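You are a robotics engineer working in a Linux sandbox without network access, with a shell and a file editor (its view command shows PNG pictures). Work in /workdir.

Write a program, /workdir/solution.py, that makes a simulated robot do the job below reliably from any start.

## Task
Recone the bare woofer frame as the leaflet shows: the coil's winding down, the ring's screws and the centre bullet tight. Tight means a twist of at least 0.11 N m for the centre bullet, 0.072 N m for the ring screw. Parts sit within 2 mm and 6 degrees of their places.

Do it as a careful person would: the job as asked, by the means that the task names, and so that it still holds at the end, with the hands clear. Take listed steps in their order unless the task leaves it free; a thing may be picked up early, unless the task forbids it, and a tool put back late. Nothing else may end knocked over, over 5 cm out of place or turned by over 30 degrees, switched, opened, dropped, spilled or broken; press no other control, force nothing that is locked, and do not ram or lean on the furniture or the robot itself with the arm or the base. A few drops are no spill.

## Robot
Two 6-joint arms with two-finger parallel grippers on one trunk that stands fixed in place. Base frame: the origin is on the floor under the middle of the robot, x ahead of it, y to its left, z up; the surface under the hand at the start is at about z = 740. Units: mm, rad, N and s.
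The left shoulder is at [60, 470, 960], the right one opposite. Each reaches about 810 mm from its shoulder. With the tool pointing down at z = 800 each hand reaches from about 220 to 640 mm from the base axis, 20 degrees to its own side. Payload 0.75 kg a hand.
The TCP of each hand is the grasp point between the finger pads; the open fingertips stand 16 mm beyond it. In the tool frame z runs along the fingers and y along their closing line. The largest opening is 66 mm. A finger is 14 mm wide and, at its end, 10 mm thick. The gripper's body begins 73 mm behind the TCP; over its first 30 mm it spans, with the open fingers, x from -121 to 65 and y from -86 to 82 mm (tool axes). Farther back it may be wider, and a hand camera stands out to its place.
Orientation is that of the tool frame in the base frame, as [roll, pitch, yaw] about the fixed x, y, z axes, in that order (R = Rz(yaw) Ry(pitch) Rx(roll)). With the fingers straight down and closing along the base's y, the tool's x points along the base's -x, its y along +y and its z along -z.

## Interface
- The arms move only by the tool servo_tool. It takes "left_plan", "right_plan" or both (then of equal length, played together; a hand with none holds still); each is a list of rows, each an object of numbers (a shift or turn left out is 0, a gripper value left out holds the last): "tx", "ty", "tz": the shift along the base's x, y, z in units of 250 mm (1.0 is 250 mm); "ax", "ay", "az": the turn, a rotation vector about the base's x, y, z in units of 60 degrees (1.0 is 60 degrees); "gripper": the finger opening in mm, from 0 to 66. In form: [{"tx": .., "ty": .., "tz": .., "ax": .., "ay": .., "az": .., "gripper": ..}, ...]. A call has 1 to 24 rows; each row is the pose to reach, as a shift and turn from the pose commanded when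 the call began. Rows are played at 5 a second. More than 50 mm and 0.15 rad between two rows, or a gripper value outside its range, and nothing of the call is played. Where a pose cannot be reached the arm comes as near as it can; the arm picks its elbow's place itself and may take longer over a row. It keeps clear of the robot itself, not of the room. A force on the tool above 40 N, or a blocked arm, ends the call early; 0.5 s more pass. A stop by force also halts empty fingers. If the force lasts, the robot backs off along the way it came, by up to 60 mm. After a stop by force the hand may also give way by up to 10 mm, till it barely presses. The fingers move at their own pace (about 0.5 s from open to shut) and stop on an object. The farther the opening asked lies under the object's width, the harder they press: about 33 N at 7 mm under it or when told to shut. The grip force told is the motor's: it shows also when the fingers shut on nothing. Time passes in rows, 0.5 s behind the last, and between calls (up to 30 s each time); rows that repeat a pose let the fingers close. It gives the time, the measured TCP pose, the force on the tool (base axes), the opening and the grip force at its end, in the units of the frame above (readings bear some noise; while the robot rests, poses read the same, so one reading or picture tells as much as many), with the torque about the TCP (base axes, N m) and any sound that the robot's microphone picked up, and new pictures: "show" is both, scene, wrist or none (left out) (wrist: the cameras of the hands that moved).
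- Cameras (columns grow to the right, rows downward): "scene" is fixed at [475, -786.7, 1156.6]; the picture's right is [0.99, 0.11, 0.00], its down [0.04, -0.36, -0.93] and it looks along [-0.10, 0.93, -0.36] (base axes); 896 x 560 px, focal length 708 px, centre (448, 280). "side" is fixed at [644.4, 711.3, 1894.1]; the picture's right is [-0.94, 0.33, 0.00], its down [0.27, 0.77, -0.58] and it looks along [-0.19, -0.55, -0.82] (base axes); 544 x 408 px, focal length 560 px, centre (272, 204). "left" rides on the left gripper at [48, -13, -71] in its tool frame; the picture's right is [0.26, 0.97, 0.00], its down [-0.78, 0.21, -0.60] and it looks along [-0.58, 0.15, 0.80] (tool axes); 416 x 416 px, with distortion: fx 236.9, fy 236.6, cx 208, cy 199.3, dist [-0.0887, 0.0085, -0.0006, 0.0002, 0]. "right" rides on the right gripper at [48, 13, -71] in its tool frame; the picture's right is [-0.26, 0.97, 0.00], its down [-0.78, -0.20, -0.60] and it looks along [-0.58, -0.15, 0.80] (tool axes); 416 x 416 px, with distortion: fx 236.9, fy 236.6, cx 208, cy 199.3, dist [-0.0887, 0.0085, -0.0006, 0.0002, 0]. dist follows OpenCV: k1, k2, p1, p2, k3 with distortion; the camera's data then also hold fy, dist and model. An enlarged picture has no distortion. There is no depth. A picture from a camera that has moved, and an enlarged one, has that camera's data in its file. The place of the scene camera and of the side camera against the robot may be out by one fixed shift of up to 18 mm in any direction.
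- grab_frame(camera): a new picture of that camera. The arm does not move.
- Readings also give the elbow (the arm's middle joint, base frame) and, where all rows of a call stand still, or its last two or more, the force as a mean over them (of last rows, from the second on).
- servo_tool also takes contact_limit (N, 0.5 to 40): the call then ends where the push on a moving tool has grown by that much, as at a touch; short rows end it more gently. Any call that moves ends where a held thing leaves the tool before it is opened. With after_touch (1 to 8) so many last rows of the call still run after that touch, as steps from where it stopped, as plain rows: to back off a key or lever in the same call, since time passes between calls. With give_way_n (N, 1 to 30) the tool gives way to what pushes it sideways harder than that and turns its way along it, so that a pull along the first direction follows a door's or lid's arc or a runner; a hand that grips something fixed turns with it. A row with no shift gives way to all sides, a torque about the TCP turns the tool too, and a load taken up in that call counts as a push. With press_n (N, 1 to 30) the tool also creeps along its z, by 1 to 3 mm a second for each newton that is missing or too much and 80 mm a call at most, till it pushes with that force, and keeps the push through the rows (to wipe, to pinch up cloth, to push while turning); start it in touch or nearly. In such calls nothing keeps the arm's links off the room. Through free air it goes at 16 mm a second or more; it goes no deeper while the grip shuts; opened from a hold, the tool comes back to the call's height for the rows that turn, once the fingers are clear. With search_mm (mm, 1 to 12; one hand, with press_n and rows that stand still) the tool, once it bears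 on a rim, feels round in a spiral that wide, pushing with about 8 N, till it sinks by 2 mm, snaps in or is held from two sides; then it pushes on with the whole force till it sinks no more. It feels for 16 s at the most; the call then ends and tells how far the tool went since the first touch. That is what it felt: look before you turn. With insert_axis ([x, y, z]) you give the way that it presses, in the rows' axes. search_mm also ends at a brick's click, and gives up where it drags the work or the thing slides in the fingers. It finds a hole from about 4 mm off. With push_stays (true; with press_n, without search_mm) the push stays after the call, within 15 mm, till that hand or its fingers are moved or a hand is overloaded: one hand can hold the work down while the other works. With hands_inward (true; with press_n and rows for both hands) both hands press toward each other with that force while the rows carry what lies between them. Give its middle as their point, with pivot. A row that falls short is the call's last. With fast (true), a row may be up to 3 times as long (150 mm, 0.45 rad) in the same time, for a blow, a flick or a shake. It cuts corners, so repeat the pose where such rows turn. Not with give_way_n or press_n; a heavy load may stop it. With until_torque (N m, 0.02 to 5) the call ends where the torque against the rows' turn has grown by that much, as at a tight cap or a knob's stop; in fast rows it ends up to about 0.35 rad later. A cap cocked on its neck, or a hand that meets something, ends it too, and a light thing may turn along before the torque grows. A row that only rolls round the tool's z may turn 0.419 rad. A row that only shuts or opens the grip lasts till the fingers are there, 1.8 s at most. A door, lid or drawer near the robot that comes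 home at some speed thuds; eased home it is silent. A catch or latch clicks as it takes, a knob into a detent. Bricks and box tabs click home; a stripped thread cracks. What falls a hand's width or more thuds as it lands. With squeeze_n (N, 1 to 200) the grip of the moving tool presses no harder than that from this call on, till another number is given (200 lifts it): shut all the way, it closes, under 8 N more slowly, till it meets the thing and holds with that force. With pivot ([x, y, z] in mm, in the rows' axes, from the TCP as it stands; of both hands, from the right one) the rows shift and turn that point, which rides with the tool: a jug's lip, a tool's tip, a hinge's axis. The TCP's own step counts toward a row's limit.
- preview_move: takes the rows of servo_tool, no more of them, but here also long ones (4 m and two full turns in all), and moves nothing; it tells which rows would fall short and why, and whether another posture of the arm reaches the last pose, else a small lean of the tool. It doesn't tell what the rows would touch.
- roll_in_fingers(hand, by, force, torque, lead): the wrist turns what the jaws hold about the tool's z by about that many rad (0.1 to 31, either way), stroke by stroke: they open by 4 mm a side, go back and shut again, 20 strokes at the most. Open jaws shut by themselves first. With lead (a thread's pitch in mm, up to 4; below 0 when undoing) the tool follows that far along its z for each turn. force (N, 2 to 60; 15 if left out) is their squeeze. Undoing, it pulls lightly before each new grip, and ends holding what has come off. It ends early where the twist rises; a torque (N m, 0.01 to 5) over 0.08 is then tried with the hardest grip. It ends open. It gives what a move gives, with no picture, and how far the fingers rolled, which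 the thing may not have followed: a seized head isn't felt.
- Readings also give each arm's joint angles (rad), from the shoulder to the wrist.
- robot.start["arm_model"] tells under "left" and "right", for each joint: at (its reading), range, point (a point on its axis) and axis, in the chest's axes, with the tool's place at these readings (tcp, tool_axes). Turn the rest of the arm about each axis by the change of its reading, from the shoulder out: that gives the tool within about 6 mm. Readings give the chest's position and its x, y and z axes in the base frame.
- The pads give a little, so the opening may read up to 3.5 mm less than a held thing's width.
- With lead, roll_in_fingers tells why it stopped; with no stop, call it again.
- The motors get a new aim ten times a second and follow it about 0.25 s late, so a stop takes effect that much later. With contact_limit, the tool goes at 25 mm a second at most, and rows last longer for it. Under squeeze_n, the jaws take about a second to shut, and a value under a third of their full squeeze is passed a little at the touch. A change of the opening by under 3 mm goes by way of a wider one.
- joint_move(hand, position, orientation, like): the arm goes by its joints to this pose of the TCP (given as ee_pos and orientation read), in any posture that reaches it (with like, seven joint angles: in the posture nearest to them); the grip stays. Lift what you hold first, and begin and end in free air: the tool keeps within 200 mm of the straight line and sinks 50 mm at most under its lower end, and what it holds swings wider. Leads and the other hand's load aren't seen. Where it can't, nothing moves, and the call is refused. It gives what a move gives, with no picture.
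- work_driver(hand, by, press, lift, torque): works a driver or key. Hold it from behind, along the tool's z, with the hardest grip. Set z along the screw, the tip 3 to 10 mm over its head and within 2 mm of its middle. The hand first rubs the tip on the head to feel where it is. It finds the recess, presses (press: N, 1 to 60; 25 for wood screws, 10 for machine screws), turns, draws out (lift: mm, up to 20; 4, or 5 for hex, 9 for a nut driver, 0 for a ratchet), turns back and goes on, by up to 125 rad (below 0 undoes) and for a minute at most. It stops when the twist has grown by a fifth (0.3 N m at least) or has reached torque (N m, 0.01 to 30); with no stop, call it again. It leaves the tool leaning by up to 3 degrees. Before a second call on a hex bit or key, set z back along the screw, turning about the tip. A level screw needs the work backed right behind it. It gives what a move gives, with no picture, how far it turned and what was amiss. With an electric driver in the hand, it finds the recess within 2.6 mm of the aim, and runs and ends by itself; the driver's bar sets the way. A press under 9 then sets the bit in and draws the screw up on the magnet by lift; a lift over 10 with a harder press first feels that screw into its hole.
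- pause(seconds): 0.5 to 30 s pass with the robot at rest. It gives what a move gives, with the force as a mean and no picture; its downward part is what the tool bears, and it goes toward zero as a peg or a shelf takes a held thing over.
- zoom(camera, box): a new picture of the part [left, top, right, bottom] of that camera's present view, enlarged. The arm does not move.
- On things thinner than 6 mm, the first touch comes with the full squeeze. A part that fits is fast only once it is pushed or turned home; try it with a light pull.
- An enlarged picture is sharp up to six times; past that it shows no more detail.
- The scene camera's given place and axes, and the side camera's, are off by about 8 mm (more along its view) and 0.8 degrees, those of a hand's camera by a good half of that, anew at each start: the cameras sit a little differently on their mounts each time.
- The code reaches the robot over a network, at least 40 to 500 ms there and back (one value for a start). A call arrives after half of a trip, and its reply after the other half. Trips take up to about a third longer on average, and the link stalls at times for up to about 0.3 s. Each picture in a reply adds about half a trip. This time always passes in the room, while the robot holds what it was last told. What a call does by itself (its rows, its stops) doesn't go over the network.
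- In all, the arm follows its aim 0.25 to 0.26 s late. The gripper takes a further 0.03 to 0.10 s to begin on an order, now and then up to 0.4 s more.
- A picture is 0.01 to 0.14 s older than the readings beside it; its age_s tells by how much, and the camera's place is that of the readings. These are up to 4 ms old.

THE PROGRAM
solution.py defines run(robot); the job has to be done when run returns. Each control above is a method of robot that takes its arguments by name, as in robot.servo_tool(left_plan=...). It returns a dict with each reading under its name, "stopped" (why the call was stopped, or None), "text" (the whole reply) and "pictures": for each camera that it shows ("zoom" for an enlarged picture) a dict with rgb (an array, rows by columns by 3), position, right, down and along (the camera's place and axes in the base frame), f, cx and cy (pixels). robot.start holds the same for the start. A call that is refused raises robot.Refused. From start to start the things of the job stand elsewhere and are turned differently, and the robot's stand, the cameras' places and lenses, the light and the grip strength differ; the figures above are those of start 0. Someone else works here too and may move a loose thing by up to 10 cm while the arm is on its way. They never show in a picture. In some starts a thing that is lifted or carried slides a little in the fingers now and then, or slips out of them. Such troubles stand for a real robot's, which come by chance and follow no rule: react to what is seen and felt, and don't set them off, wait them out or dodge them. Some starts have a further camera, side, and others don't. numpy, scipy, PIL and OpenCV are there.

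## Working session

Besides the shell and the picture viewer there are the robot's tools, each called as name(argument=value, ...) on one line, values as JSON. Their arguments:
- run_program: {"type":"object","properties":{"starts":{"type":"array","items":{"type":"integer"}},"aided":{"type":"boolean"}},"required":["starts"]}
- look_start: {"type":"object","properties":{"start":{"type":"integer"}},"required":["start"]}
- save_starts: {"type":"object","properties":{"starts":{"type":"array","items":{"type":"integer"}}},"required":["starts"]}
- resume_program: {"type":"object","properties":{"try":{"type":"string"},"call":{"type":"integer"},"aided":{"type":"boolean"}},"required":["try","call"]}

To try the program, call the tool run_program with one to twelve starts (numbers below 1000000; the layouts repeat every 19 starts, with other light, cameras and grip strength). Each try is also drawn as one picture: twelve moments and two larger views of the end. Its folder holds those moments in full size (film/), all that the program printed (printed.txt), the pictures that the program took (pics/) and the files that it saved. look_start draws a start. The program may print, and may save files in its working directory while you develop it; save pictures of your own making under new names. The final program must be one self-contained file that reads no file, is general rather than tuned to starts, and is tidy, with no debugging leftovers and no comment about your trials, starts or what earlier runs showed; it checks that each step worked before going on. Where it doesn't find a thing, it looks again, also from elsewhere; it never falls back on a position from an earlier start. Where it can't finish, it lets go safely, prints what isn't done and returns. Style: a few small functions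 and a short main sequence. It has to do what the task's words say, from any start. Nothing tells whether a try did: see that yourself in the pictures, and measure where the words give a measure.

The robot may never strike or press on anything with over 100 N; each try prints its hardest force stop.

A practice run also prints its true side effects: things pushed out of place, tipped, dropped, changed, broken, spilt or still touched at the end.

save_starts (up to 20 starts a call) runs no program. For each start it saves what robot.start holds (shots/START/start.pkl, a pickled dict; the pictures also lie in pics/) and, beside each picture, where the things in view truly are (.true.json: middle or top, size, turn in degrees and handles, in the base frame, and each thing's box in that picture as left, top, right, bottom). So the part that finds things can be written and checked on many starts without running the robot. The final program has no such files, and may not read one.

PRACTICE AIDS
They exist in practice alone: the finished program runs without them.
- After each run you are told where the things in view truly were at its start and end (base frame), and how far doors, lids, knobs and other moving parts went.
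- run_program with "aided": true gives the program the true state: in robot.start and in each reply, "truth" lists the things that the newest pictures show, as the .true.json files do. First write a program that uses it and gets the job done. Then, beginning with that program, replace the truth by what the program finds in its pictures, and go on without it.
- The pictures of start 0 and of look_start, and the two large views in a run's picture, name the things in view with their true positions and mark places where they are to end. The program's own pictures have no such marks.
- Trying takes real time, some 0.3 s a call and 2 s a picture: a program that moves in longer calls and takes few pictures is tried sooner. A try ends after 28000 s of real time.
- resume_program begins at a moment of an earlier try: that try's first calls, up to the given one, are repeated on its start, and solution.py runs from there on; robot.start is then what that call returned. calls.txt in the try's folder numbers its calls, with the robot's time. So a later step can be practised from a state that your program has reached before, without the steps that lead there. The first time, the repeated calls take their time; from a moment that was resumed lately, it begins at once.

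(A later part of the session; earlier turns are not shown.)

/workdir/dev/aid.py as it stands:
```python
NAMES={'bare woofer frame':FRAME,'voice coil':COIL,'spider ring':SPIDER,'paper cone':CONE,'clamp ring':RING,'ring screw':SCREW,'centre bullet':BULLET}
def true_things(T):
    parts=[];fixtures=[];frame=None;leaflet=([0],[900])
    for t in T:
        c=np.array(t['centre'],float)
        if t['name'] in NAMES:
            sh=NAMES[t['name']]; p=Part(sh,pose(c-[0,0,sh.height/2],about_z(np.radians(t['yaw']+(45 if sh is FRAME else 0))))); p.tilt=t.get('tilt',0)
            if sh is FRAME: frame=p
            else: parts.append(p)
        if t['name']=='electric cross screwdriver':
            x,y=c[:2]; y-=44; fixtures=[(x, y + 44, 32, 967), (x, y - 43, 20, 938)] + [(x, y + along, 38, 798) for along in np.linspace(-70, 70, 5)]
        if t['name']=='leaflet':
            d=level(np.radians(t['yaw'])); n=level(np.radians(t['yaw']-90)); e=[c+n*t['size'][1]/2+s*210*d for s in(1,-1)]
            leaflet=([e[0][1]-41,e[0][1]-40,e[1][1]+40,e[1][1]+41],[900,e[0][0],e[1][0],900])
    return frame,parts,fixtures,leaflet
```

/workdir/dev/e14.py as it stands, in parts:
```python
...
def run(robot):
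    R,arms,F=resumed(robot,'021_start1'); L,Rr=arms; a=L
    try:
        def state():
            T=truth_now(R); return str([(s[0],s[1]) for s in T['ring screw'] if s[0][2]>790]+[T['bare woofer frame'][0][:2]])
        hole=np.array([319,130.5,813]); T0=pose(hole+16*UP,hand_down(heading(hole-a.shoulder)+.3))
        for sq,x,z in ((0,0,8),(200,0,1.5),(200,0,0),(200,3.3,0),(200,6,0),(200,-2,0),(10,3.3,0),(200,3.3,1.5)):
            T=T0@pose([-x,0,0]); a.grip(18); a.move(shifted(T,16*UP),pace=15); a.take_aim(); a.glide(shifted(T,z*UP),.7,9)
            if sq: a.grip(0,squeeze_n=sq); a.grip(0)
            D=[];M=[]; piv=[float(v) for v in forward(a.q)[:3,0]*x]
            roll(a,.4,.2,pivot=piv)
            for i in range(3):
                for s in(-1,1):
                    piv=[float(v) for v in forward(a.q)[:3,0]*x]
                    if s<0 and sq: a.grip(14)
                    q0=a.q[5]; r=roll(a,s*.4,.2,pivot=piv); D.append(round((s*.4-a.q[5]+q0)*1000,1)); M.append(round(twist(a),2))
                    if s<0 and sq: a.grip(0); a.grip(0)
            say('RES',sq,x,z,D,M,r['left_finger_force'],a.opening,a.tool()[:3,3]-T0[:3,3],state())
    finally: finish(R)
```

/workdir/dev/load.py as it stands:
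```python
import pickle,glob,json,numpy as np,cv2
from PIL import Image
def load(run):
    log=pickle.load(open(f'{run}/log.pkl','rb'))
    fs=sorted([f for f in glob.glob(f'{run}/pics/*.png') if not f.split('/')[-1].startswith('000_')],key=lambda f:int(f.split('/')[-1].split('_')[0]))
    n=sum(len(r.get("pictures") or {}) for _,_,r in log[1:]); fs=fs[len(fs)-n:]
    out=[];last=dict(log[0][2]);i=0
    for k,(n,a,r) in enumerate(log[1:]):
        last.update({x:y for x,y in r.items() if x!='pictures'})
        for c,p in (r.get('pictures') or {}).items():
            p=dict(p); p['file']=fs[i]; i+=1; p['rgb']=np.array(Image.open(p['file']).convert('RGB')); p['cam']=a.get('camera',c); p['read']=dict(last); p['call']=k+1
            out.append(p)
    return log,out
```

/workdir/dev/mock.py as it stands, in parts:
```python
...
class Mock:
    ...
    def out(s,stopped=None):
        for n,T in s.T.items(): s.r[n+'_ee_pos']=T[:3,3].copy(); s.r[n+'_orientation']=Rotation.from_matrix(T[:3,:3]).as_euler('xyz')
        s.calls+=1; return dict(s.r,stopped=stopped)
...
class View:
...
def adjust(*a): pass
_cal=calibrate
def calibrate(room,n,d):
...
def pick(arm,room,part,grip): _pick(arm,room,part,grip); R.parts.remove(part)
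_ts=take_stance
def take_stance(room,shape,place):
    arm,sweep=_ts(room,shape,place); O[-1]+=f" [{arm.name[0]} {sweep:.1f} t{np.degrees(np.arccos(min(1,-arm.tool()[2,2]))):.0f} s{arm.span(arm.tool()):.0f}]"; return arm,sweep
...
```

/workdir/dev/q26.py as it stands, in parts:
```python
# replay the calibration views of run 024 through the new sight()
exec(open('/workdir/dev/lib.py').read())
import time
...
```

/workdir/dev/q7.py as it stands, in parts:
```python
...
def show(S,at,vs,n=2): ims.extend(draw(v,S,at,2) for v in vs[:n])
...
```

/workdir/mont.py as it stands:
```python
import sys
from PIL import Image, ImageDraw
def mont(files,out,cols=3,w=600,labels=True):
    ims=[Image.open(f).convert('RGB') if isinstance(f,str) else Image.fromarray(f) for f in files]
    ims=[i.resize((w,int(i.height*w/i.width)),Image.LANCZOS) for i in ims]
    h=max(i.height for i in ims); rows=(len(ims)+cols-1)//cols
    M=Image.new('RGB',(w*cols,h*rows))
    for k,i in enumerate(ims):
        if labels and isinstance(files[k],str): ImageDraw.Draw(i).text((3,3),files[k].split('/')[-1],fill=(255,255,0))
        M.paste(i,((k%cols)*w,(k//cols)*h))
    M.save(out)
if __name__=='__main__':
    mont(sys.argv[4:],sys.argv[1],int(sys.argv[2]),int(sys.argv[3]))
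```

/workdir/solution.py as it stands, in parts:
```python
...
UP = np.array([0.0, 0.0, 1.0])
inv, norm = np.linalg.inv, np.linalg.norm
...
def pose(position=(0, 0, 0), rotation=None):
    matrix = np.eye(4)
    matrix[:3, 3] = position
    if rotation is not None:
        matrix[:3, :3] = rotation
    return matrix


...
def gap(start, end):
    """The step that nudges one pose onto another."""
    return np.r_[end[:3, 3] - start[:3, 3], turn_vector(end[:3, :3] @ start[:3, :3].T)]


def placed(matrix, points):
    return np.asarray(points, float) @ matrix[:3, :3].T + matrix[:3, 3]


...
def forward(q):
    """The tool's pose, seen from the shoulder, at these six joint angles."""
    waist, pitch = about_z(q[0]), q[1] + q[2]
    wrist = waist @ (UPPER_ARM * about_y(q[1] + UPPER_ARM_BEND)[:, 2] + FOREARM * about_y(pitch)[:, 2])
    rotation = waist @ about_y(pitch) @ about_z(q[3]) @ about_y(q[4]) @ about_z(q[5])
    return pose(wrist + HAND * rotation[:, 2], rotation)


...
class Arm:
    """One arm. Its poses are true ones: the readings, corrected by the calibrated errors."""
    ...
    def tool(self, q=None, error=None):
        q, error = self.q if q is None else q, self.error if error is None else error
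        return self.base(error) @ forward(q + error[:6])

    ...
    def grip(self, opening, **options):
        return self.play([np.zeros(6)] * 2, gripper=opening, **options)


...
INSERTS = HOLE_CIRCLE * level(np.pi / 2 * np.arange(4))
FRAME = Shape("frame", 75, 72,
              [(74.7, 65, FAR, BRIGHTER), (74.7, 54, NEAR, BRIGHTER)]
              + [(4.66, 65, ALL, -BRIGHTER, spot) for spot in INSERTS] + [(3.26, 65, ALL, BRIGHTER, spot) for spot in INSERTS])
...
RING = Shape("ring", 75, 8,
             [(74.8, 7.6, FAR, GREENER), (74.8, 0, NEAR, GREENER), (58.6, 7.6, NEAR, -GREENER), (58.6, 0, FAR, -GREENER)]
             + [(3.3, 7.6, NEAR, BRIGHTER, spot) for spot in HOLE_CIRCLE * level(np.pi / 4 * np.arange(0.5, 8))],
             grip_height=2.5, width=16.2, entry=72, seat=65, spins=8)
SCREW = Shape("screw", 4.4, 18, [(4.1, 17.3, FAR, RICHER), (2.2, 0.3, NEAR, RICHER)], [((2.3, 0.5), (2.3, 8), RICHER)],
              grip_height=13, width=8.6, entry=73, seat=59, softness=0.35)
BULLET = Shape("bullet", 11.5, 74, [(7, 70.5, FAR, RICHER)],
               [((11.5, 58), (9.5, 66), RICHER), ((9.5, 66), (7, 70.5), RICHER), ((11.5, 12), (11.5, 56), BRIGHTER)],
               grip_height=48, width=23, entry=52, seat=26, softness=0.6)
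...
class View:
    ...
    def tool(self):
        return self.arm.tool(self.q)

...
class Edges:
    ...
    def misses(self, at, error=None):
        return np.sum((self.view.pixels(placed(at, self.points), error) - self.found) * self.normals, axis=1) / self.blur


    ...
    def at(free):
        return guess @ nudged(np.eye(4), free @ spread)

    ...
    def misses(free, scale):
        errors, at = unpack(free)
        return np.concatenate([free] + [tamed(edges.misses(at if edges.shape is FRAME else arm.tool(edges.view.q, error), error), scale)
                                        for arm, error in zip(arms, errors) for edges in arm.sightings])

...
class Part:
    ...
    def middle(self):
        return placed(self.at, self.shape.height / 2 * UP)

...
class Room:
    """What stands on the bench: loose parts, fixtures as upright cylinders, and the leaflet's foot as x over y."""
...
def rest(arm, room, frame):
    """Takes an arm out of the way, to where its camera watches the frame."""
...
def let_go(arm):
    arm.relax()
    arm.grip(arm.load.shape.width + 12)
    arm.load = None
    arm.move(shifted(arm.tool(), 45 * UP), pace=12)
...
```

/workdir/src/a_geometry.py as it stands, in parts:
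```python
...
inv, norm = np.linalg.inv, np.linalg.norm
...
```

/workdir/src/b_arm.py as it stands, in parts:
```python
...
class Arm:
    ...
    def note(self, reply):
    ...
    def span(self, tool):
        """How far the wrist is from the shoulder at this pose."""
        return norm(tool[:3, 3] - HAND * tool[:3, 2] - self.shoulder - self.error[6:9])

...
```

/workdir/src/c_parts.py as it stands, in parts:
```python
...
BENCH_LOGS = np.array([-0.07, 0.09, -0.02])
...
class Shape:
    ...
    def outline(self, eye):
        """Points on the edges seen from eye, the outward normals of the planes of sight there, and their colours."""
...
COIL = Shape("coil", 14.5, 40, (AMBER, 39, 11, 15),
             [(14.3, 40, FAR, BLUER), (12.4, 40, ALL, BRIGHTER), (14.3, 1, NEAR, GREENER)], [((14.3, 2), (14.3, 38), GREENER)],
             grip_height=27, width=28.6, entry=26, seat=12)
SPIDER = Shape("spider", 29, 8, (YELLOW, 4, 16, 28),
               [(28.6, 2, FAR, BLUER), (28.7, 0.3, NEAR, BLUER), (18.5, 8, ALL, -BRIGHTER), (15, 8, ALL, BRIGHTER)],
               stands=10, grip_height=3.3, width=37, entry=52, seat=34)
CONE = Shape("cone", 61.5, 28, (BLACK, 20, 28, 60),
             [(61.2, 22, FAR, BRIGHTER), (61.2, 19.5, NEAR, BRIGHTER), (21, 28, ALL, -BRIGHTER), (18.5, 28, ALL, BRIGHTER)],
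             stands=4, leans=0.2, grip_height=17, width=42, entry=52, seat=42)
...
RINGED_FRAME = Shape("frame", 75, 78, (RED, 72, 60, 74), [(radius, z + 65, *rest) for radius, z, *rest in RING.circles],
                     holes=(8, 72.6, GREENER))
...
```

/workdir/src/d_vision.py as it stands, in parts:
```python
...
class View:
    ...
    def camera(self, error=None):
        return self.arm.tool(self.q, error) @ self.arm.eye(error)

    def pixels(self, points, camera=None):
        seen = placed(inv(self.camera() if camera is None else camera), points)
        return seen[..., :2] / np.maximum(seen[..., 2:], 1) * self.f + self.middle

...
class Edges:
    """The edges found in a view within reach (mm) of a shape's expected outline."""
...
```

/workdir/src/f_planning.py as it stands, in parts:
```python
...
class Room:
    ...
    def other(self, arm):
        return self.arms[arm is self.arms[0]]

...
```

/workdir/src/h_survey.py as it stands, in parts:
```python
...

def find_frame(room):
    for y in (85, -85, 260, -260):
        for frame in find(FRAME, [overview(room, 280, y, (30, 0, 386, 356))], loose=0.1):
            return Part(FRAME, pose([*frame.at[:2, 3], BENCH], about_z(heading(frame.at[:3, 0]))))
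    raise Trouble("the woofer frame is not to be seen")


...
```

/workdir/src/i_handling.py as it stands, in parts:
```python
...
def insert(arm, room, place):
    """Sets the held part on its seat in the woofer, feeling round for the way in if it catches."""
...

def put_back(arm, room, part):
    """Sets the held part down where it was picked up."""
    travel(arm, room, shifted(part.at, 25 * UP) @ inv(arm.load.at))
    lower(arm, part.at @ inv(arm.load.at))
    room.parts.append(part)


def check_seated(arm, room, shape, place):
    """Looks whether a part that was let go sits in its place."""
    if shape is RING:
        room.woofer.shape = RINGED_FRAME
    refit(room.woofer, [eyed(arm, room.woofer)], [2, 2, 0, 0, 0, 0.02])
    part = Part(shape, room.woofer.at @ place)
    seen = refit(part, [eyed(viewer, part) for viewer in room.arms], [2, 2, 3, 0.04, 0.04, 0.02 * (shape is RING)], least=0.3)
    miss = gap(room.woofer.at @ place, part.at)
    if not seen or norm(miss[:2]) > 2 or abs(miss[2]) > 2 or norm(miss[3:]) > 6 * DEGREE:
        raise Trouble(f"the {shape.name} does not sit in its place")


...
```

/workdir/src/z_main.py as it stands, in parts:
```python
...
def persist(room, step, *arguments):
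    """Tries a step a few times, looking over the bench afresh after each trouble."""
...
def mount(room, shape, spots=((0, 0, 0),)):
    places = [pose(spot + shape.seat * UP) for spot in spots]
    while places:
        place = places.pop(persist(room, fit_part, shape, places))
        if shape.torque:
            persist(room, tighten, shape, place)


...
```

```bash
cd /workdir; cat > dev/rec.py <<'E'
import pickle, time, sys, os
np.set_printoptions(precision=2,suppress=True,linewidth=200)
class Rec:
    def __init__(s,robot):
        s.r=robot; s.log=[('start',{},s.strip(robot.start))]; s.start=robot.start; s.Refused=robot.Refused; s.last=dict(robot.start)
    def strip(s,r):
        d=dict(r)
        if 'pictures' in d: d['pictures']={c:{k:v for k,v in p.items() if k!='rgb'} for c,p in d['pictures'].items()}
        return d
    def __getattr__(s,n):
        def f(**k):
            t=time.time(); r=getattr(s.r,n)(**k); s.log.append((n,k,dict(s.strip(r),wall=(t,time.time(),time.process_time())))); s.last.update(r); return r
        return f
OUT=open('out.txt','w',buffering=1); TAGS=[]; G={}
def say(*a): OUT.write(' '.join(str(x) for x in a)+'\n')
def finish(R,room):
    pickle.dump(R.log,open('log.pkl','wb')); pickle.dump(TAGS,open('tags.pkl','wb'))
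    pickle.dump(([a.error for a in room.arms],room.woofer.at if room.woofer else None),open('cal.pkl','wb'))
E
cat > dev/trace.py <<'E'
def true_of(R,shape):
    return [t for t in R.last.get('truth',[]) if NAMES.get(t['name']) is shape or (shape is RINGED_FRAME and NAMES.get(t['name']) is FRAME)]
def short(t): return f"{t['centre']} y{t['yaw']:.0f} t{t['tilt']}"
def truth_now(R,camera='scene'):
    T={}
    for t in R.grab_frame(camera=camera).get('truth',[]):
        if t['name'] in NAMES: T.setdefault(NAMES[t['name']].name,[]).append(t)
    return T
_refit=refit
def refit(part,views,spread,reaches=(4,2,1,.5),least=.4):
    was=part.at; q=_refit(part,views,spread,reaches,least); g=gap(was,part.at); who=sys._getframe(1).f_code.co_name
    if who=='settle': who=sys._getframe(2).f_code.co_name+'/s'
    if least>.1 and not who.startswith('sight'):
        T=true_of(views[0].arm.robot,part.shape) if not who.startswith('find') else []
        t=min(T,key=lambda t:norm(t['centre']-part.middle())) if T else None
        say('  fit',who,part.shape.name,[v.call for v in views][-2:],g[:3],np.degrees(g[3:]).round(1),round(q,2),'at',part.middle().round(1),*(['true',short(t)] if t else []))
        if not who.startswith('find'):
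            for v in views: TAGS.append((f'{who} {part.shape.name}{"+" if part.shape is RINGED_FRAME else ""} {q:.2f}',v.call,part.at))
    return q
_vi=View.__init__
def _init(s,arm,*a,**k): _vi(s,arm,*a,**k); s.call=len(arm.robot.log)-1
View.__init__=_init
_c=Arm.correct
def _correct(a,goal,sink,*p,**k):
    r=_c(a,goal,sink,*p,**k); g=gap(goal,a.tool()); say('      c',sys._getframe(1).f_code.co_name[0],len(a.robot.log)-1,g[:3],round(np.degrees(norm(g[3:])),1),a.force); return r
Arm.correct=_correct
_n=Arm.note
def _note(a,r):
    _n(a,r); x=[l for l in r.get('text','').split('\n') if not l.startswith(('left_','right_','clock','chest','left joints','right joints','stops so','truth'))]
    if x and hasattr(a,'mount'): say('    !!',len(a.robot.log)-1,[l[:150] for l in x])
    return r
Arm.note=_note
_g=Arm.grip
def _grip(a,o,**k):
    r=_g(a,o,**k)
    if o==0: say('    grip',len(a.robot.log)-1,a.opening,r[a.name+'_finger_force'])
    return r
Arm.grip=_grip
def traced(name,show):
    f=globals()[name]
    def g(*a,**k):
        R=G['R']; say('>',name,len(R.log),'t',R.last['clock'],'w',round(time.time()-G['t0']),'cpu',round(time.process_time()),*[x.name for x in a if isinstance(x,(Shape,Arm))])
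        try: r=f(*a,**k)
        except Trouble as t: say('< TROUBLE',name,t); raise
        if show: say('<',name,show(r,*a))
        return r
    globals()[name]=g
traced('plan',lambda r,*a:f"{r[0].name} {r[1].middle().round()} tilt {np.degrees(np.arccos(-r[2][2,2])):.0f} span {r[0].span(r[1].at@r[2]):.0f} place {r[3]}")
traced('lower',lambda r,*a:round(r,2))
traced('survey',lambda r,room:[(p.shape.name,p.middle().round().tolist()) for p in room.parts]+[np.round(room.fixtures[:1]).tolist(),room.leaflet[1].min()])
traced('calibrate',lambda r,room,*a:[np.round([np.median(abs(e.misses(room.woofer.at,a.error))) for e in a.sightings],1).tolist() for a in room.arms])
traced('take_stance',lambda r,*a:f"{r[0].name} sweep {r[1]:.1f} span {r[0].span(r[0].tool()):.0f} tilt {np.degrees(np.arccos(min(1,-r[0].tool()[2,2]))):.0f}")
for _name in('pick','insert','tighten','check_seated','put_back','find_frame'): traced(_name,None)
_roll=roll
def roll(arm,angle,opening,**k):
    r=_roll(arm,angle,opening,**k)
    say('    roll',len(arm.robot.log)-1,round(angle,2),round(r,3),k,'tw %.2f'%(np.array(arm.reply[arm.name+'_moment'])@forward(arm.q)[:3,2]),placed(arm.tool(),[0,0,16]),arm.force,arm.opening); return r
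_ri=Room.__init__
def _rinit(s,r): G['room']=s; _ri(s,r)
Room.__init__=_rinit
def recorded(robot,job):
    R=G['R']=Rec(robot); G['t0']=time.time()
    try: job(R)
    finally: say('END t',R.last['clock'],'w',round(time.time()-G['t0'])); finish(R,G['room'])
E
cat > build.sh <<'E'
#!/bin/bash
# build.sh: final program;  build.sh dev/eN.py: program + recorder + experiment
cd /workdir; if [ -n "$1" ]; then cat src/*.py dev/rec.py dev/aid.py dev/trace.py "$@" > solution.py; else cat src/*.py > solution.py; fi; python3 -m py_compile solution.py
E
cat > dev/e16.py <<'E'
def turn_test(room,shape,place):
    arm,sweep=take_stance(room,shape,place); R=G['R']; start=arm.q[5]; total=0
    def state():
        T=truth_now(R,room.other(arm).name); near=[t for t in T.get(shape.name,[]) if t['centre'][2]>790]
        say('STATE',round(total,1),[short(t) for t in near+T.get('frame',[])])
    def stroke(angle,T,shut=True,**k):
        nonlocal total
        if shut: arm.grip(0,squeeze_n=200)
        r=roll(arm,angle,0 if shut else shape.width+10,until_torque=T,**k); st=arm.reply['stopped']; total+=r*shut
        roll(arm,start-arm.q[5],shape.width+10); state(); return r,st
    state()
    for T in(.03,.06): stroke(sweep,T,False)
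    quick=0
    for i in range(22):
        r,st=stroke(sweep,(.06,.09,.12)[i%3] if total<28 and shape is SCREW else .06)
        quick=quick+1 if st and r<.8 else 0
        if quick>=2 and total>20: break
    for T in(.08,.1,.12,.15,.2,.3): stroke(.8,T)
    if shape is BULLET:
        for T in(.12,.15,.2,.3): stroke(.8,T,press_n=10)
    stroke(.8,.1); let_go(arm)
def job(R):
    room=Room(R); persist(room,prepare)
    mount(room,RING,np.zeros((1,3)))
    for shape,spots in((BULLET,np.zeros((1,3))),(SCREW,INSERTS)):
        places=[pose(spot+shape.seat*UP) for spot in spots]
        if shape is BULLET: BULLET.entry=38
        turn_test(room,shape,places[persist(room,fit_part,shape,places)])
    for arm in room.arms: rest(arm,room)
def run(robot): recorded(robot,job)
E
./build.sh dev/e16.py
```

```text
(no output)
```

run_program(starts=[2,7,10], aided=true)

```text
start 2: the program crashed; ended at 522 s after 293 calls; force stops 0; side effects: none; picture: runs/025_start2/film.png
truly, at the start (base frame, mm): bare woofer frame middle [371.0, 114.0, 776.0], turned -177.0 degrees; voice coil middle [504.0, 117.0, 760.0], turned -15.0 degrees; spider ring middle [329.0, 324.0, 754.0], turned -94.0 degrees; paper cone middle [470.0, 334.0, 758.0], turned 40.0 degrees; clamp ring middle [387.0, -117.0, 744.0], turned -52.0 degrees; centre bullet middle [519.0, 179.0, 777.0], turned 157.0 degrees; ring screw middle [295.0, -64.0, 749.0], turned 105.0 degrees; ring screw middle [471.0, 210.0, 749.0], turned -37.0 degrees; ring screw middle [491.0, 49.0, 749.0], turned 20.0 degrees; ring screw middle [481.0, -68.0, 749.0], turned -44.0 degrees; electric cross screwdriver middle [549.0, -147.0, 899.0], turned -90.0 degrees; way bar (green end pushed in: it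 drives in; red: o middle [544.0, -147.0, 848.0], slid to 5.0 (shut -5.0, open 5.0); cross screwdriver middle [550.0, -234.0, 841.0], turned -90.0 degrees; electric cross screwdriver shaft middle [550.0, -147.0, 795.0], turned to -0.0 degrees (shut 0.0, open 360.0)
truly, at the end (base frame, mm): bare woofer frame middle [371.0, 115.0, 776.0], turned -177.0 degrees; voice coil middle [504.0, 117.0, 760.0], turned -15.0 degrees; spider ring middle [329.0, 324.0, 754.0], turned -94.0 degrees; paper cone middle [470.0, 334.0, 758.0], turned 40.0 degrees; clamp ring middle [372.0, 115.0, 809.0], turned -42.0 degrees; centre bullet middle [519.0, 179.0, 777.0], turned 157.0 degrees; ring screw middle [295.0, -64.0, 749.0], turned 105.0 degrees; ring screw middle [471.0, 210.0, 749.0], turned -37.0 degrees; ring screw middle [491.0, 49.0, 749.0], turned 20.0 degrees; ring screw middle [481.0, -68.0, 749.0], turned -44.0 degrees; leaflet middle [779.0, 98.0, 873.0], turned -102.0 degrees; electric cross screwdriver middle [549.0, -147.0, 899.0], turned -90.0 degrees; way bar (green end pushed in: it drives in; red: o middle [544.0, -147.0, 848.0], slid to 5.0 (shut -5.0, open 5.0); electric cross screwdriver shaft middle [550.0, -147.0, 795.0], turned to -0.0 degrees (shut 0.0, open 360.0); scrap tray middle [420.0, -490.0, 754.0], turned -90.0 degrees; cross screwdriver middle [550.0, -234.0, 841.0], turned -90.0 degrees
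truly, parts that move: way bar (green end pushed in: it drives in; red: o slides from -5 (shut) to 5 (open) mm: 5 at the start, 5 to 5 on the way, 5 at the end; electric cross screwdriver shaft turns from 0 (shut) to 360 (open) degrees: -0 at the start, -0 to -0 on the way, -0 at the end
Trying again: the bullet is not where it was.
Trying again: the bullet is not where it was.
Trying again: the bullet is not where it was.
Traceback (most recent call last):
  File "solution.py", line 1195, in run
    def run(robot): recorded(robot,job)
                    ~~~~~~~~^^^^^^^^^^^
  File "solution.py", line 1164, in recorded
    try: job(R)
         ~~~^^^
  File "solution.py", line 1193, in job
    turn_test(room,shape,places[persist(room,fit_part,shape,places)])
                                ~~~~~~~^^^^^^^^^^^^^^^^^^^^^^^^^^^^
  File "solution.py", line 1047, in persist
    return step(room, *arguments)
  File "solution.py", line 960, in fit_part
    pick(arm, room, part, grip)
    ~~~~^^^^^^^^^^^^^^^^^^^^^^^
  File "solution.py", line 1144, in g
    try: r=f(*a,**k)
           ~^^^^^^^^
  File "solution.py", line 877, in pick
    raise Trouble(f"the {shape.name} is not where it was")
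<run_path>.Trouble: the bullet is not where it was

start 7: the program crashed; ended at 475 s after 240 calls; force stops 0; side effects: none; picture: runs/025_start7/film.png
truly, at the start (base frame, mm): bare woofer frame middle [351.0, -48.0, 776.0], turned 91.0 degrees; voice coil middle [491.0, 69.0, 760.0], turned -23.0 degrees; spider ring middle [335.0, 230.0, 754.0], turned -90.0 degrees; paper cone middle [475.0, 180.0, 762.0], turned -90.0 degrees; clamp ring middle [401.0, -321.0, 744.0], turned -98.0 degrees; centre bullet middle [480.0, -94.0, 777.0], turned 9.0 degrees; ring screw middle [294.0, 117.0, 749.0], turned -154.0 degrees; ring screw middle [358.0, -189.0, 749.0], turned -5.0 degrees; ring screw middle [381.0, 98.0, 749.0], turned -101.0 degrees; ring screw middle [567.0, 175.0, 749.0], turned -47.0 degrees; electric cross screwdriver middle [549.0, -248.0, 899.0], turned -90.0 degrees; way bar (green end pushed in: it drives in; red: o middle [544.0, -248.0, 848.0], slid to 5.0 (shut -5.0, open 5.0); electric cross screwdriver shaft middle [550.0, -248.0, 795.0], turned to -0.0 degrees (shut 0.0, open 360.0); cross screwdriver middle [550.0, -334.0, 841.0], turned -90.0 degrees
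truly, at the end (base frame, mm): bare woofer frame middle [351.0, -48.0, 776.0], turned 90.0 degrees; voice coil middle [491.0, 69.0, 760.0], turned -23.0 degrees; spider ring middle [335.0, 230.0, 754.0], turned -90.0 degrees; paper cone middle [475.0, 180.0, 762.0], turned -90.0 degrees; clamp ring middle [351.0, -47.0, 809.0], turned -90.0 degrees; centre bullet middle [480.0, -94.0, 777.0], turned 9.0 degrees; ring screw middle [294.0, 117.0, 749.0], turned -154.0 degrees; ring screw middle [358.0, -189.0, 749.0], turned -5.0 degrees; ring screw middle [381.0, 98.0, 749.0], turned -101.0 degrees; ring screw middle [567.0, 175.0, 749.0], turned -47.0 degrees; electric cross screwdriver middle [549.0, -248.0, 899.0], turned -90.0 degrees; way bar (green end pushed in: it drives in; red: o middle [544.0, -248.0, 848.0], slid to 5.0 (shut -5.0, open 5.0); electric cross screwdriver shaft middle [550.0, -248.0, 795.0], turned to -0.0 degrees (shut 0.0, open 360.0); cross screwdriver middle [550.0, -334.0, 841.0], turned -90.0 degrees; leaflet middle [772.0, -48.0, 873.0], turned -93.0 degrees
truly, parts that move: way bar (green end pushed in: it drives in; red: o slides from -5 (shut) to 5 (open) mm: 5 at the start, 5 to 5 on the way, 5 at the end; electric cross screwdriver shaft turns from 0 (shut) to 360 (open) degrees: -0 at the start, -0 to -0 on the way, -0 at the end
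Trying again: the bullet is not where it was.
Trying again: the bullet is not where it was.
Trying again: the bullet is not where it was.
Traceback (most recent call last):
  File "solution.py", line 1195, in run
    def run(robot): recorded(robot,job)
                    ~~~~~~~~^^^^^^^^^^^
  File "solution.py", line 1164, in recorded
    try: job(R)
         ~~~^^^
  File "solution.py", line 1193, in job
    turn_test(room,shape,places[persist(room,fit_part,shape,places)])
                                ~~~~~~~^^^^^^^^^^^^^^^^^^^^^^^^^^^^
  File "solution.py", line 1047, in persist
    return step(room, *arguments)
  File "solution.py", line 960, in fit_part
    pick(arm, room, part, grip)
    ~~~~^^^^^^^^^^^^^^^^^^^^^^^
  File "solution.py", line 1144, in g
    try: r=f(*a,**k)
           ~^^^^^^^^
  File "solution.py", line 877, in pick
    raise Trouble(f"the {shape.name} is not where it was")
<run_path>.Trouble: the bullet is not where it was

start 10: the program crashed; ended at 506 s after 247 calls; force stops 0; side effects: none; picture: runs/025_start10/film.png
truly, at the start (base frame, mm): bare woofer frame middle [377.0, 22.0, 776.0], turned -87.0 degrees; voice coil middle [316.0, 398.0, 760.0], turned 11.0 degrees; spider ring middle [335.0, 280.0, 754.0], turned -90.0 degrees; paper cone middle [464.0, 281.0, 758.0], turned -126.0 degrees; clamp ring middle [361.0, -159.0, 744.0], turned -95.0 degrees; centre bullet middle [517.0, 156.0, 777.0], turned 169.0 degrees; ring screw middle [455.0, 150.0, 749.0], turned 104.0 degrees; ring screw middle [472.0, -127.0, 749.0], turned 177.0 degrees; ring screw middle [421.0, -244.0, 749.0], turned -151.0 degrees; ring screw middle [479.0, -69.0, 749.0], turned -163.0 degrees; electric cross screwdriver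 middle [549.0, -198.0, 899.0], turned -90.0 degrees; way bar (green end pushed in: it drives in; red: o middle [544.0, -198.0, 848.0], slid to 5.0 (shut -5.0, open 5.0); cross screwdriver middle [550.0, -284.0, 841.0], turned -90.0 degrees; electric cross screwdriver shaft middle [550.0, -198.0, 795.0], turned to -0.0 degrees (shut 0.0, open 360.0)
truly, at the end (base frame, mm): bare woofer frame middle [377.0, 22.0, 776.0], turned -87.0 degrees; voice coil middle [316.0, 398.0, 760.0], turned 11.0 degrees; spider ring middle [335.0, 280.0, 754.0], turned -90.0 degrees; paper cone middle [464.0, 281.0, 758.0], turned -126.0 degrees; clamp ring middle [378.0, 23.0, 809.0], turned -177.0 degrees; centre bullet middle [517.0, 156.0, 777.0], turned 169.0 degrees; ring screw middle [455.0, 150.0, 749.0], turned 104.0 degrees; ring screw middle [472.0, -127.0, 749.0], turned 177.0 degrees; ring screw middle [421.0, -244.0, 749.0], turned -151.0 degrees; ring screw middle [479.0, -69.0, 749.0], turned -163.0 degrees; leaflet middle [723.0, 45.0, 873.0], turned -85.0 degrees; electric cross screwdriver middle [549.0, -198.0, 899.0], turned -90.0 degrees; way bar (green end pushed in: it drives in; red: o middle [544.0, -198.0, 848.0], slid to 5.0 (shut -5.0, open 5.0); electric cross screwdriver shaft middle [550.0, -198.0, 795.0], turned to -0.0 degrees (shut 0.0, open 360.0); cross screwdriver middle [550.0, -284.0, 841.0], turned -90.0 degrees; scrap tray middle [420.0, -540.0, 754.0], turned -90.0 degrees
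truly, parts that move: way bar (green end pushed in: it drives in; red: o slides from -5 (shut) to 5 (open) mm: 5 at the start, 5 to 5 on the way, 5 at the end; electric cross screwdriver shaft turns from 0 (shut) to 360 (open) degrees: -0 at the start, -0 to -0 on the way, -0 at the end
Trying again: the bullet is not where it was.
Trying again: the bullet is not where it was.
Trying again: the bullet is not where it was.
Traceback (most recent call last):
  File "solution.py", line 1195, in run
    def run(robot): recorded(robot,job)
                    ~~~~~~~~^^^^^^^^^^^
  File "solution.py", line 1164, in recorded
    try: job(R)
         ~~~^^^
  File "solution.py", line 1193, in job
    turn_test(room,shape,places[persist(room,fit_part,shape,places)])
                                ~~~~~~~^^^^^^^^^^^^^^^^^^^^^^^^^^^^
  File "solution.py", line 1047, in persist
    return step(room, *arguments)
  File "solution.py", line 960, in fit_part
    pick(arm, room, part, grip)
    ~~~~^^^^^^^^^^^^^^^^^^^^^^^
  File "solution.py", line 1144, in g
    try: r=f(*a,**k)
           ~^^^^^^^^
  File "solution.py", line 877, in pick
    raise Trouble(f"the {shape.name} is not where it was")
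<run_path>.Trouble: the bullet is not where it was
```

```bash
cd /workdir; cat > dev/lib.py <<'E'
# offline use of the library
import sys,pickle,glob,json; sys.path.insert(0,'/workdir/dev'); sys.path.insert(0,'/workdir')
for f in sorted(glob.glob('/workdir/src/[a-y]_*.py'))+['/workdir/dev/aid.py']: exec(compile(open(f).read(),f,'exec'))
from load import load
from mont import mont
np.set_printoptions(precision=2,suppress=True,linewidth=200)
SH={s.name:s for s in(FRAME,COIL,SPIDER,CONE,RING,SCREW,BULLET)}; SH['frame+']=RINGED_FRAME
class Fake:
    def __init__(s,log):
        s.start=dict(log[0][2]); s.start['pictures']={c:dict(p,rgb=np.zeros((416,416,3),np.uint8)) for c,p in s.start['pictures'].items()}
    def zoom(s,**k): return {'pictures':{'zoom':s.next}}
def truth(log,name): return [t for t in log[0][2]['truth'] if name in t['name']]
def draw(v,shape=None,at=None,k=2,edges=True):
    im=cv2.resize(v.rgb,None,fx=k,fy=k,interpolation=cv2.INTER_CUBIC); m=cv2.resize(np.isnan(v.colours[...,0]).astype(np.uint8),None,fx=k,fy=k)
    cv2.drawContours(im,cv2.findContours(m,0,1)[0],-1,(255,0,255),1)
    if shape is not None:
        P,_,_=shape.outline((inv(at)@v.camera())[:3,3])
        for u in v.pixels(placed(at,P)): cv2.circle(im,tuple(np.round((u+.5)*k-.5).astype(int).tolist()),1,(0,255,255),-1)
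        if edges:
            for u in Edges(v,shape,at,.5).found: cv2.circle(im,tuple(np.round((u+.5)*k-.5).astype(int).tolist()),1,(255,0,0),-1)
    return im
class Views(dict):
    def __missing__(s,c):
        p=s.P[c]; p['rgb']=np.array(Image.open(p['file']).convert('RGB')); s.R.next=p; a=s.arms[p['cam']]; a.note(p['read']); v=View(a,[0]*4); v.call=c; v.opening=a.opening; v.read=p['read']; v.file=p['file']; s[c]=v; return v
from PIL import Image
def session(run):
    run=run if '/' in run else '/workdir/runs/'+run
    log,P=load(run); R=Fake(log); arms={n:Arm(R,n) for n in('left','right')}; err,F=pickle.load(open(run+'/cal.pkl','rb'))
    arms['left'].error,arms['right'].error=err
    V=Views(); V.R=R; V.arms=arms; V.P={p['call']:p for p in P if p['cam'] in arms and 'dist' not in p}
    for n,a in arms.items():
        for c in [c for c,p in V.P.items() if p['cam']==n][:3]:
            b=V[c].bench; V.pop(c)
            if np.isfinite(b).all(): a.balance=a.balance+BENCH_LOGS-b+b.mean()
    try: tags=pickle.load(open(run+'/tags.pkl','rb'))
    except Exception: tags=[]
    return log,arms,F,V,tags
E
sed -i "s/ p\['rgb'\]=np.array(Image.open(p\['file'\]).convert('RGB'));//" dev/load.py
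cat > dev/show.py <<'E'
# show.py run[,run] [substring ...] : montage of tagged views with outlines
exec(open('/workdir/dev/lib.py').read())
ims=[]
for run in sys.argv[1].split(','):
    log,arms,F,V,tags=session(run); seen=0
    for t,c,at in tags:
        if len(sys.argv)>2 and not any(k in t or k==str(c) for k in sys.argv[2:]): continue
        seen+=1
        if seen>20//len(sys.argv[1].split(',')): break
        im=draw(V[c],SH[t.split()[1]] if at is not None else None,at,1); cv2.putText(im,f'{run[9:]} {t} {c}',(3,14),0,.5,(255,255,0)); ims.append(im)
mont(ims[:20],'v/a.png',5 if len(ims)>12 else 4,380 if len(ims)>12 else 416)
E
cut -c1-220 runs/025_start2/out.txt | head -90; python3 dev/show.py 025_start2,025_start7,025_start10 bullet
```

```text
> find_frame 1 t 0.0 w 0 cpu 1
  fit find/s frame [8] [-0.72 -0.62  0.7 ] [-0.8  0.8  0.5] 0.78 at [362.   94.4 780.9]
> calibrate 9 t 18.3 w 18 cpu 2
  fit find/s frame [12] [-0.27  0.32  0.12] [ 0.4  0.2 -0.4] 0.95 at [355.2 100.5 780.4]
  fit find/s frame [14] [-1.3  -0.37 -0.17] [-0.4  1.4 -0.1] 0.93 at [367.4 121.4 773.3]
  fit find/s frame [32] [ 0.33  0.46 -0.37] [ 0.4 -0.4 -0.6] 0.95 at [379.6  96.7 761.4]
  fit find/s frame [36] [ 0.1  -0.01  0.04] [ 0.  -0.1 -0.2] 0.89 at [365.9 116.2 773.8]
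< calibrate [[0.3, 0.2, 0.2, 0.2, 0.2, 0.2, 0.2], [0.2, 0.3, 0.2, 0.1, 0.2, 0.2, 0.2]]
> survey 53 t 113.5 w 124 cpu 13
  fit find/s cone [66, 68] [ 0.   -0.   -0.01] [-0.  0. -0.] 0.99 at [466.3 340.6 757.4]
  fit find/s spider [66, 68] [0. 0. 0.] [0. 0. 0.] 0.95 at [326.1 328.5 754. ]
  fit find/s coil [66, 68] [0. 0. 0.] [0. 0. 0.] 0.98 at [502.9 124.3 760. ]
  fit find/s ring [66, 68] [-0.07 -0.02  0.  ] [ 0.   0.  -0.3] 0.93 at [ 391.1 -111.1  744. ]
< survey [('cone', [466.0, 341.0, 757.0]), ('spider', [326.0, 328.0, 754.0]), ('coil', [503.0, 124.0, 760.0]), ('ring', [391.0, -111.0, 744.0]), ('bullet', [520.0, 186.0, 777.0]), ('screw', [298.0, -59.0, 749.0]), ('scre
> calibrate 69 t 145.3 w 158 cpu 17
< calibrate [[0.4, 0.2, 0.2, 0.2, 0.2, 0.2, 0.2, 0.4, 0.4, 0.2, 0.3, 0.2, 0.2], [0.2, 0.3, 0.3, 0.2, 0.2, 0.2, 0.3, 0.5, 0.2, 0.3, 0.4, 0.2, 0.4]]
> plan 113 t 239.1 w 249 cpu 25
< plan right [ 391. -111.  744.] tilt 24 span 384 place 0
> pick 113 t 239.1 w 250 cpu 25 right
  fit pick ring [116] [-0.46 -0.77  1.28] [ 0.   0.  -0.1] 0.94 at [ 390.7 -111.9  745.3] true [387.0, -117.0, 744.0] y-52 t0
  fit pick ring [118] [-0.04  0.06  0.33] [0.  0.  0.1] 0.9 at [ 390.6 -111.9  745.6] true [387.0, -117.0, 744.0] y-52 t0
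      c g 119 [ 1.25 -0.49  9.06] 0.4 [-6.5 -5.6  6.8]
      c g 120 [ 2.36 -0.32  5.52] 0.8 [-4.7 -4.7  5.9]
      c g 121 [ 1.88 -0.04  2.37] 0.6 [-5.9 -6.7  5.1]
      c g 122 [1.66 0.26 1.97] 0.6 [-2.4 -3.6  6.3]
      c g 123 [0.63 0.55 0.81] 0.5 [-4.4 -5.5  3.8]
      c g 124 [0.7  0.75 0.47] 0.5 [ 0.2 -1.8  3.7]
    grip 125 15.4 19.0
    grip 126 15.3 18.9
  fit weigh_grip ring [128] [ 0.38 -0.03 -0.36] [ 0.1 -0.4 -0.4] 0.85 at [ 391.1 -111.   775.5] true [388.0, -116.0, 775.0] y-53 t0
> insert 129 t 264.7 w 276 cpu 26 right
  fit watch_woofer/s frame [132] [ 0.02 -0.02  0.  ] [0. 0. 0.] 0.75 at [370.2 119.8 776. ] true [371.0, 114.0, 776.0] y-177 t0
  fit watch_woofer frame [133] [3.59 1.07 0.  ] [ 0.  0. -0.] 0.6 at [374.  120.7 776. ] true [371.0, 114.0, 776.0] y-177 t0
  fit weigh_grip ring [136] [ 0.3  -0.2  -5.02] [-2.  -1.   0.1] 0.72 at [375.8 120.8 830.7] true [377.0, 116.0, 828.0] y-43 t4
      c g 137 [-0.02  0.3   7.11] 2.0 [-4.1 -8.1  4.2]
      c g 138 [-1.79  0.09  1.6 ] 2.0 [ -7.6 -14.5   2.1]
      c g 139 [-1.27 -0.5   0.3 ] 1.8 [ -6.7 -11.3   3.3]
      c g 140 [-0.96 -0.01 -0.06] 1.7 [ -8.9 -14.6   2.9]
      c g 141 [0.15 0.59 0.28] 1.5 [-1.4 -2.   3.6]
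      c g 142 [0.25 0.59 0.08] 1.5 [-2.3 -2.1  3. ]
      c g 143 [ 0.47  0.49 -0.41] 1.5 [ -9.2 -14.2   1.7]
      c g 144 [ 0.48  0.29 -0.49] 1.4 [-1.2 -1.2  2.5]
      c g 145 [ 0.48  0.19 -0.8 ] 1.4 [1.2 3.6 3.8]
      c g 146 [ 0.48 -0.11 -1.12] 1.5 [0.5 2.5 3.3]
      c g 147 [ 0.38 -0.21 -1.33] 1.6 [0.4 1.6 3.7]
      c g 148 [ 0.58 -0.31 -1.43] 1.6 [-5.2 -9.5  0.9]
      c g 149 [ 0.58 -0.31 -1.54] 1.6 [ -6.1 -11.5   1.3]
      c g 150 [ 0.48 -0.31 -1.44] 1.6 [ -6.4 -12.3   1.4]
> lower 151 t 289.2 w 316 cpu 26 right
      c l 151 [ 0.47 -0.31  7.56] 1.6 [-4.5 -8.9  3.9]
      c l 152 [ 0.74 -0.02  7.44] 1.5 [6.6 9.2 6.9]
      c l 153 [0.87 0.38 7.39] 1.4 [-0.5 -1.2  7.4]
      c l 154 [1.28 1.47 7.37] 1.0 [1.8 2.2 8.2]
      c l 155 [1.37 1.46 7.17] 0.9 [-3.1 -4.9  9.6]
< lower 7.17
  fit watch_woofer/s frame [157] [0.04 0.   0.  ] [0.  0.  0.1] 0.58 at [370.2 119.9 776. ] true [371.0, 114.0, 776.0] y-177 t0
  fit watch_woofer frame [158] [2.84 0.66 0.  ] [0. 0. 0.] 0.63 at [373.  120.5 776. ] true [371.0, 114.0, 776.0] y-177 t0
  fit weigh_grip ring [160] [0.82 0.52 2.19] [ 2.1  0.1 -0.3] 0.7 at [373.2 119.4 824.5] true [373.0, 114.0, 825.0] y-42 t2
      c g 161 [-0.01 -2.15  5.29] 1.6 [ 5.2  7.  -4.3]
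      c g 162 [ 0.88 -0.96  5.95] 2.0 [ 3.3  6.3 -2.3]
      c g 163 [1.56 0.02 6.9 ] 2.3 [ 2.5  1.3 -0.7]
      c g 164 [1.21 1.59 6.64] 2.7 [ 7.7 12.9  0.5]
      c g 165 [0.44 1.08 5.74] 2.6 [ 9.  15.1  1.1]
      c g 166 [-0.45  0.57  4.03] 2.4 [4.3 8.5 0.5]
      c g 167 [-0.55  0.57  3.83] 2.4 [3.3 6.7 2.3]
      c g 168 [-0.35  1.05  3.66] 2.6 [ 4.7 10.   1.5]
      c g 169 [-0.44  0.08  3.8 ] 2.2 [-4.2 -8.2  2. ]
      c g 170 [-0.44  0.18  3.6 ] 2.2 [ -9.1 -16.    2.3]
      c g 171 [-0.15  0.57  1.81] 2.3 [-3.  -5.7  3.4]
      c g 172 [-0.64  0.76  1.03] 2.3 [-6.1 -8.8  3. ]
      c g 173 [-0.23  0.56  0.83] 2.3 [-1.9 -1.6  2.9]
      c g 174 [-0.12  0.46  0.53] 2.3 [-1.9 -1.7  4.2]
> lower 175 t 312.3 w 350 cpu 27 right
      c l 175 [0.18 0.95 9.07] 2.5 [2.3 4.8 4.2]
      c l 176 [0.1  0.35 6.53] 2.2 [-12.  -18.4   2.9]
      c l 177 [0.1  0.35 6.53] 2.2 [-2.9 -4.2  6. ]
      c l 178 [0.38 0.46 5.99] 2.1 [-13.7 -23.    5.4]
      c l 179 [0.57 0.27 5.06] 2.0 [-11.1 -20.8   7.7]
      c l 180 [0.88 0.27 4.56] 2.0 [-11.  -17.4   8.9]
< lower 4.56
  fit watch_woofer/s frame [182] [ 0.01 -0.01  0.  ] [ 0.  0. -0.] 0.69 at [370.2 119.9 776. ] true [371.0, 114.0, 776.0] y-177 t0
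  fit watch_woofer frame [183] [3.82 0.8  0.  ] [ 0.  0. -0.] 0.63 at [374.  120.7 776. ] true [371.0, 114.0, 776.0] y-177 t0
  fit weigh_grip ring [185] [1.45 1.26 1.82] [1.1 4.2 0.1] 0.67 at [374.  120.5 829.7] true [371.0, 114.0, 835.0] y-42 t7
      c g 186 [1.92 0.98 8.17] 3.1 [-1.8 -3.2  3. ]
      c g 187 [1.3  0.17 2.71] 2.5 [2.  4.2 3.7]
      c g 188 [1.13 0.15 1.51] 2.1 [-2.2 -4.3  3.3]
      c g 189 [ 0.97 -0.15  0.81] 1.9 [-0.2 -2.3  4.5]
      c g 190 [-0.29  0.43  0.36] 1.8 [2.1 4.  2.2]
      c g 191 [-0.5   0.33 -0.07] 1.8 [-1.9 -4.9  2.4]
      c g 192 [-0.9   0.22 -0.38] 1.8 [-1.8 -6.2  2.4]
```

View /workdir/v/a.png

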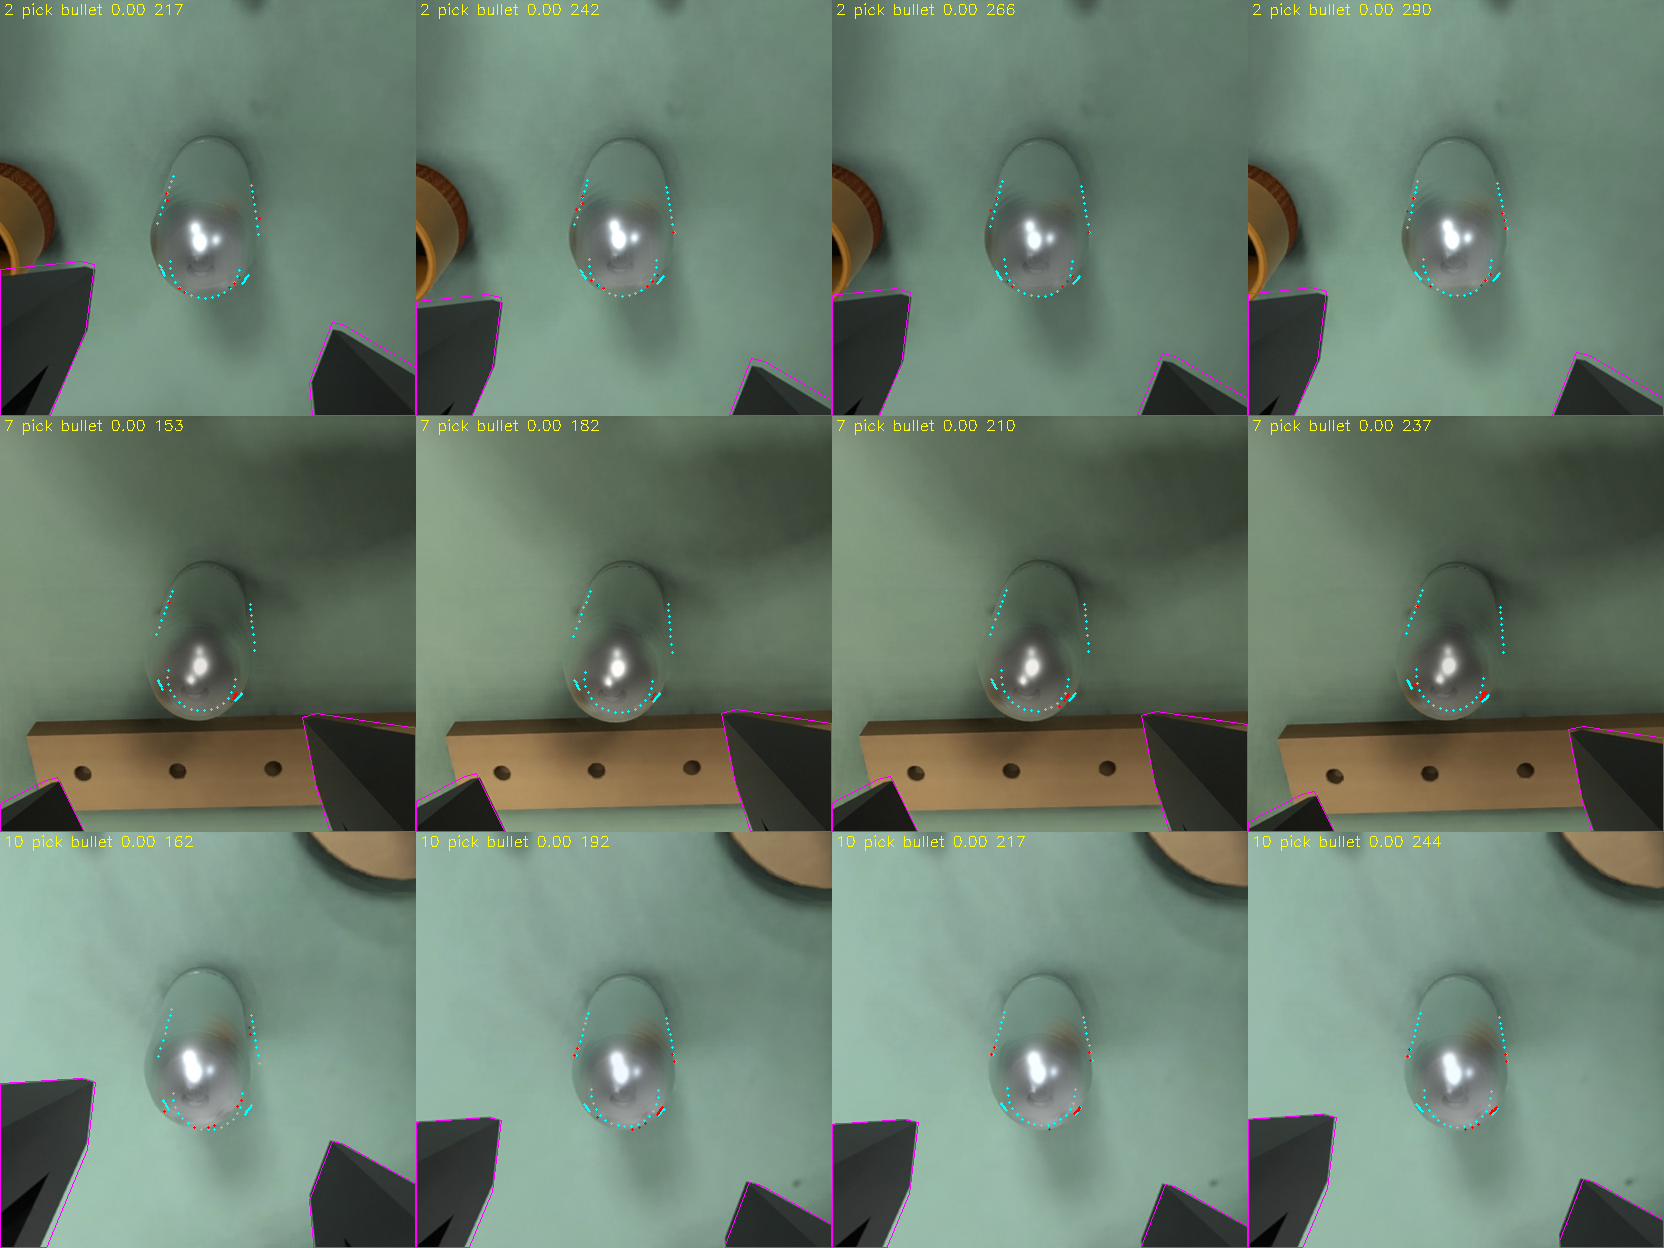

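```bash
cd /workdir; cat > dev/q27.py <<'E'
exec(open('/workdir/dev/lib.py').read())
ims=[]
for run,cs in(('025_start2',(217,)),('025_start7',(153,)),('025_start10',(162,))):
    log,arms,F,V,tags=session(run)
    for c in cs:
        v=V[c]; box=np.s_[110:330,100:320]; L=np.log(cv2.GaussianBlur(v.rgb.astype(np.float32),(0,0),1.0)+10)[box]
        br=L.mean(2); gr=L[...,1]-L[...,0]/2-L[...,2]/2
        g=np.sqrt(sum(cv2.Sobel(L[...,i],-1,1,0)**2+cv2.Sobel(L[...,i],-1,0,1)**2 for i in range(3)))/8
        for a in(v.rgb[box],(br-np.median(br))*500+128,(gr-np.median(gr))*900+180,g*5000):
            a=np.clip(a,0,255).astype(np.uint8); ims.append(a if a.ndim==3 else np.dstack([a]*3))
mont(ims,'v/a.png',4,440)
log,arms,F,V,tags=session('011_start10'); print([(t,c) for t,c,*_ in tags if 'bul' in t])
E
python3 dev/q27.py
```

```text
[('bullet', 79), ('bullet', 81), ('bullet', 83), ('bullet', 85)]
```

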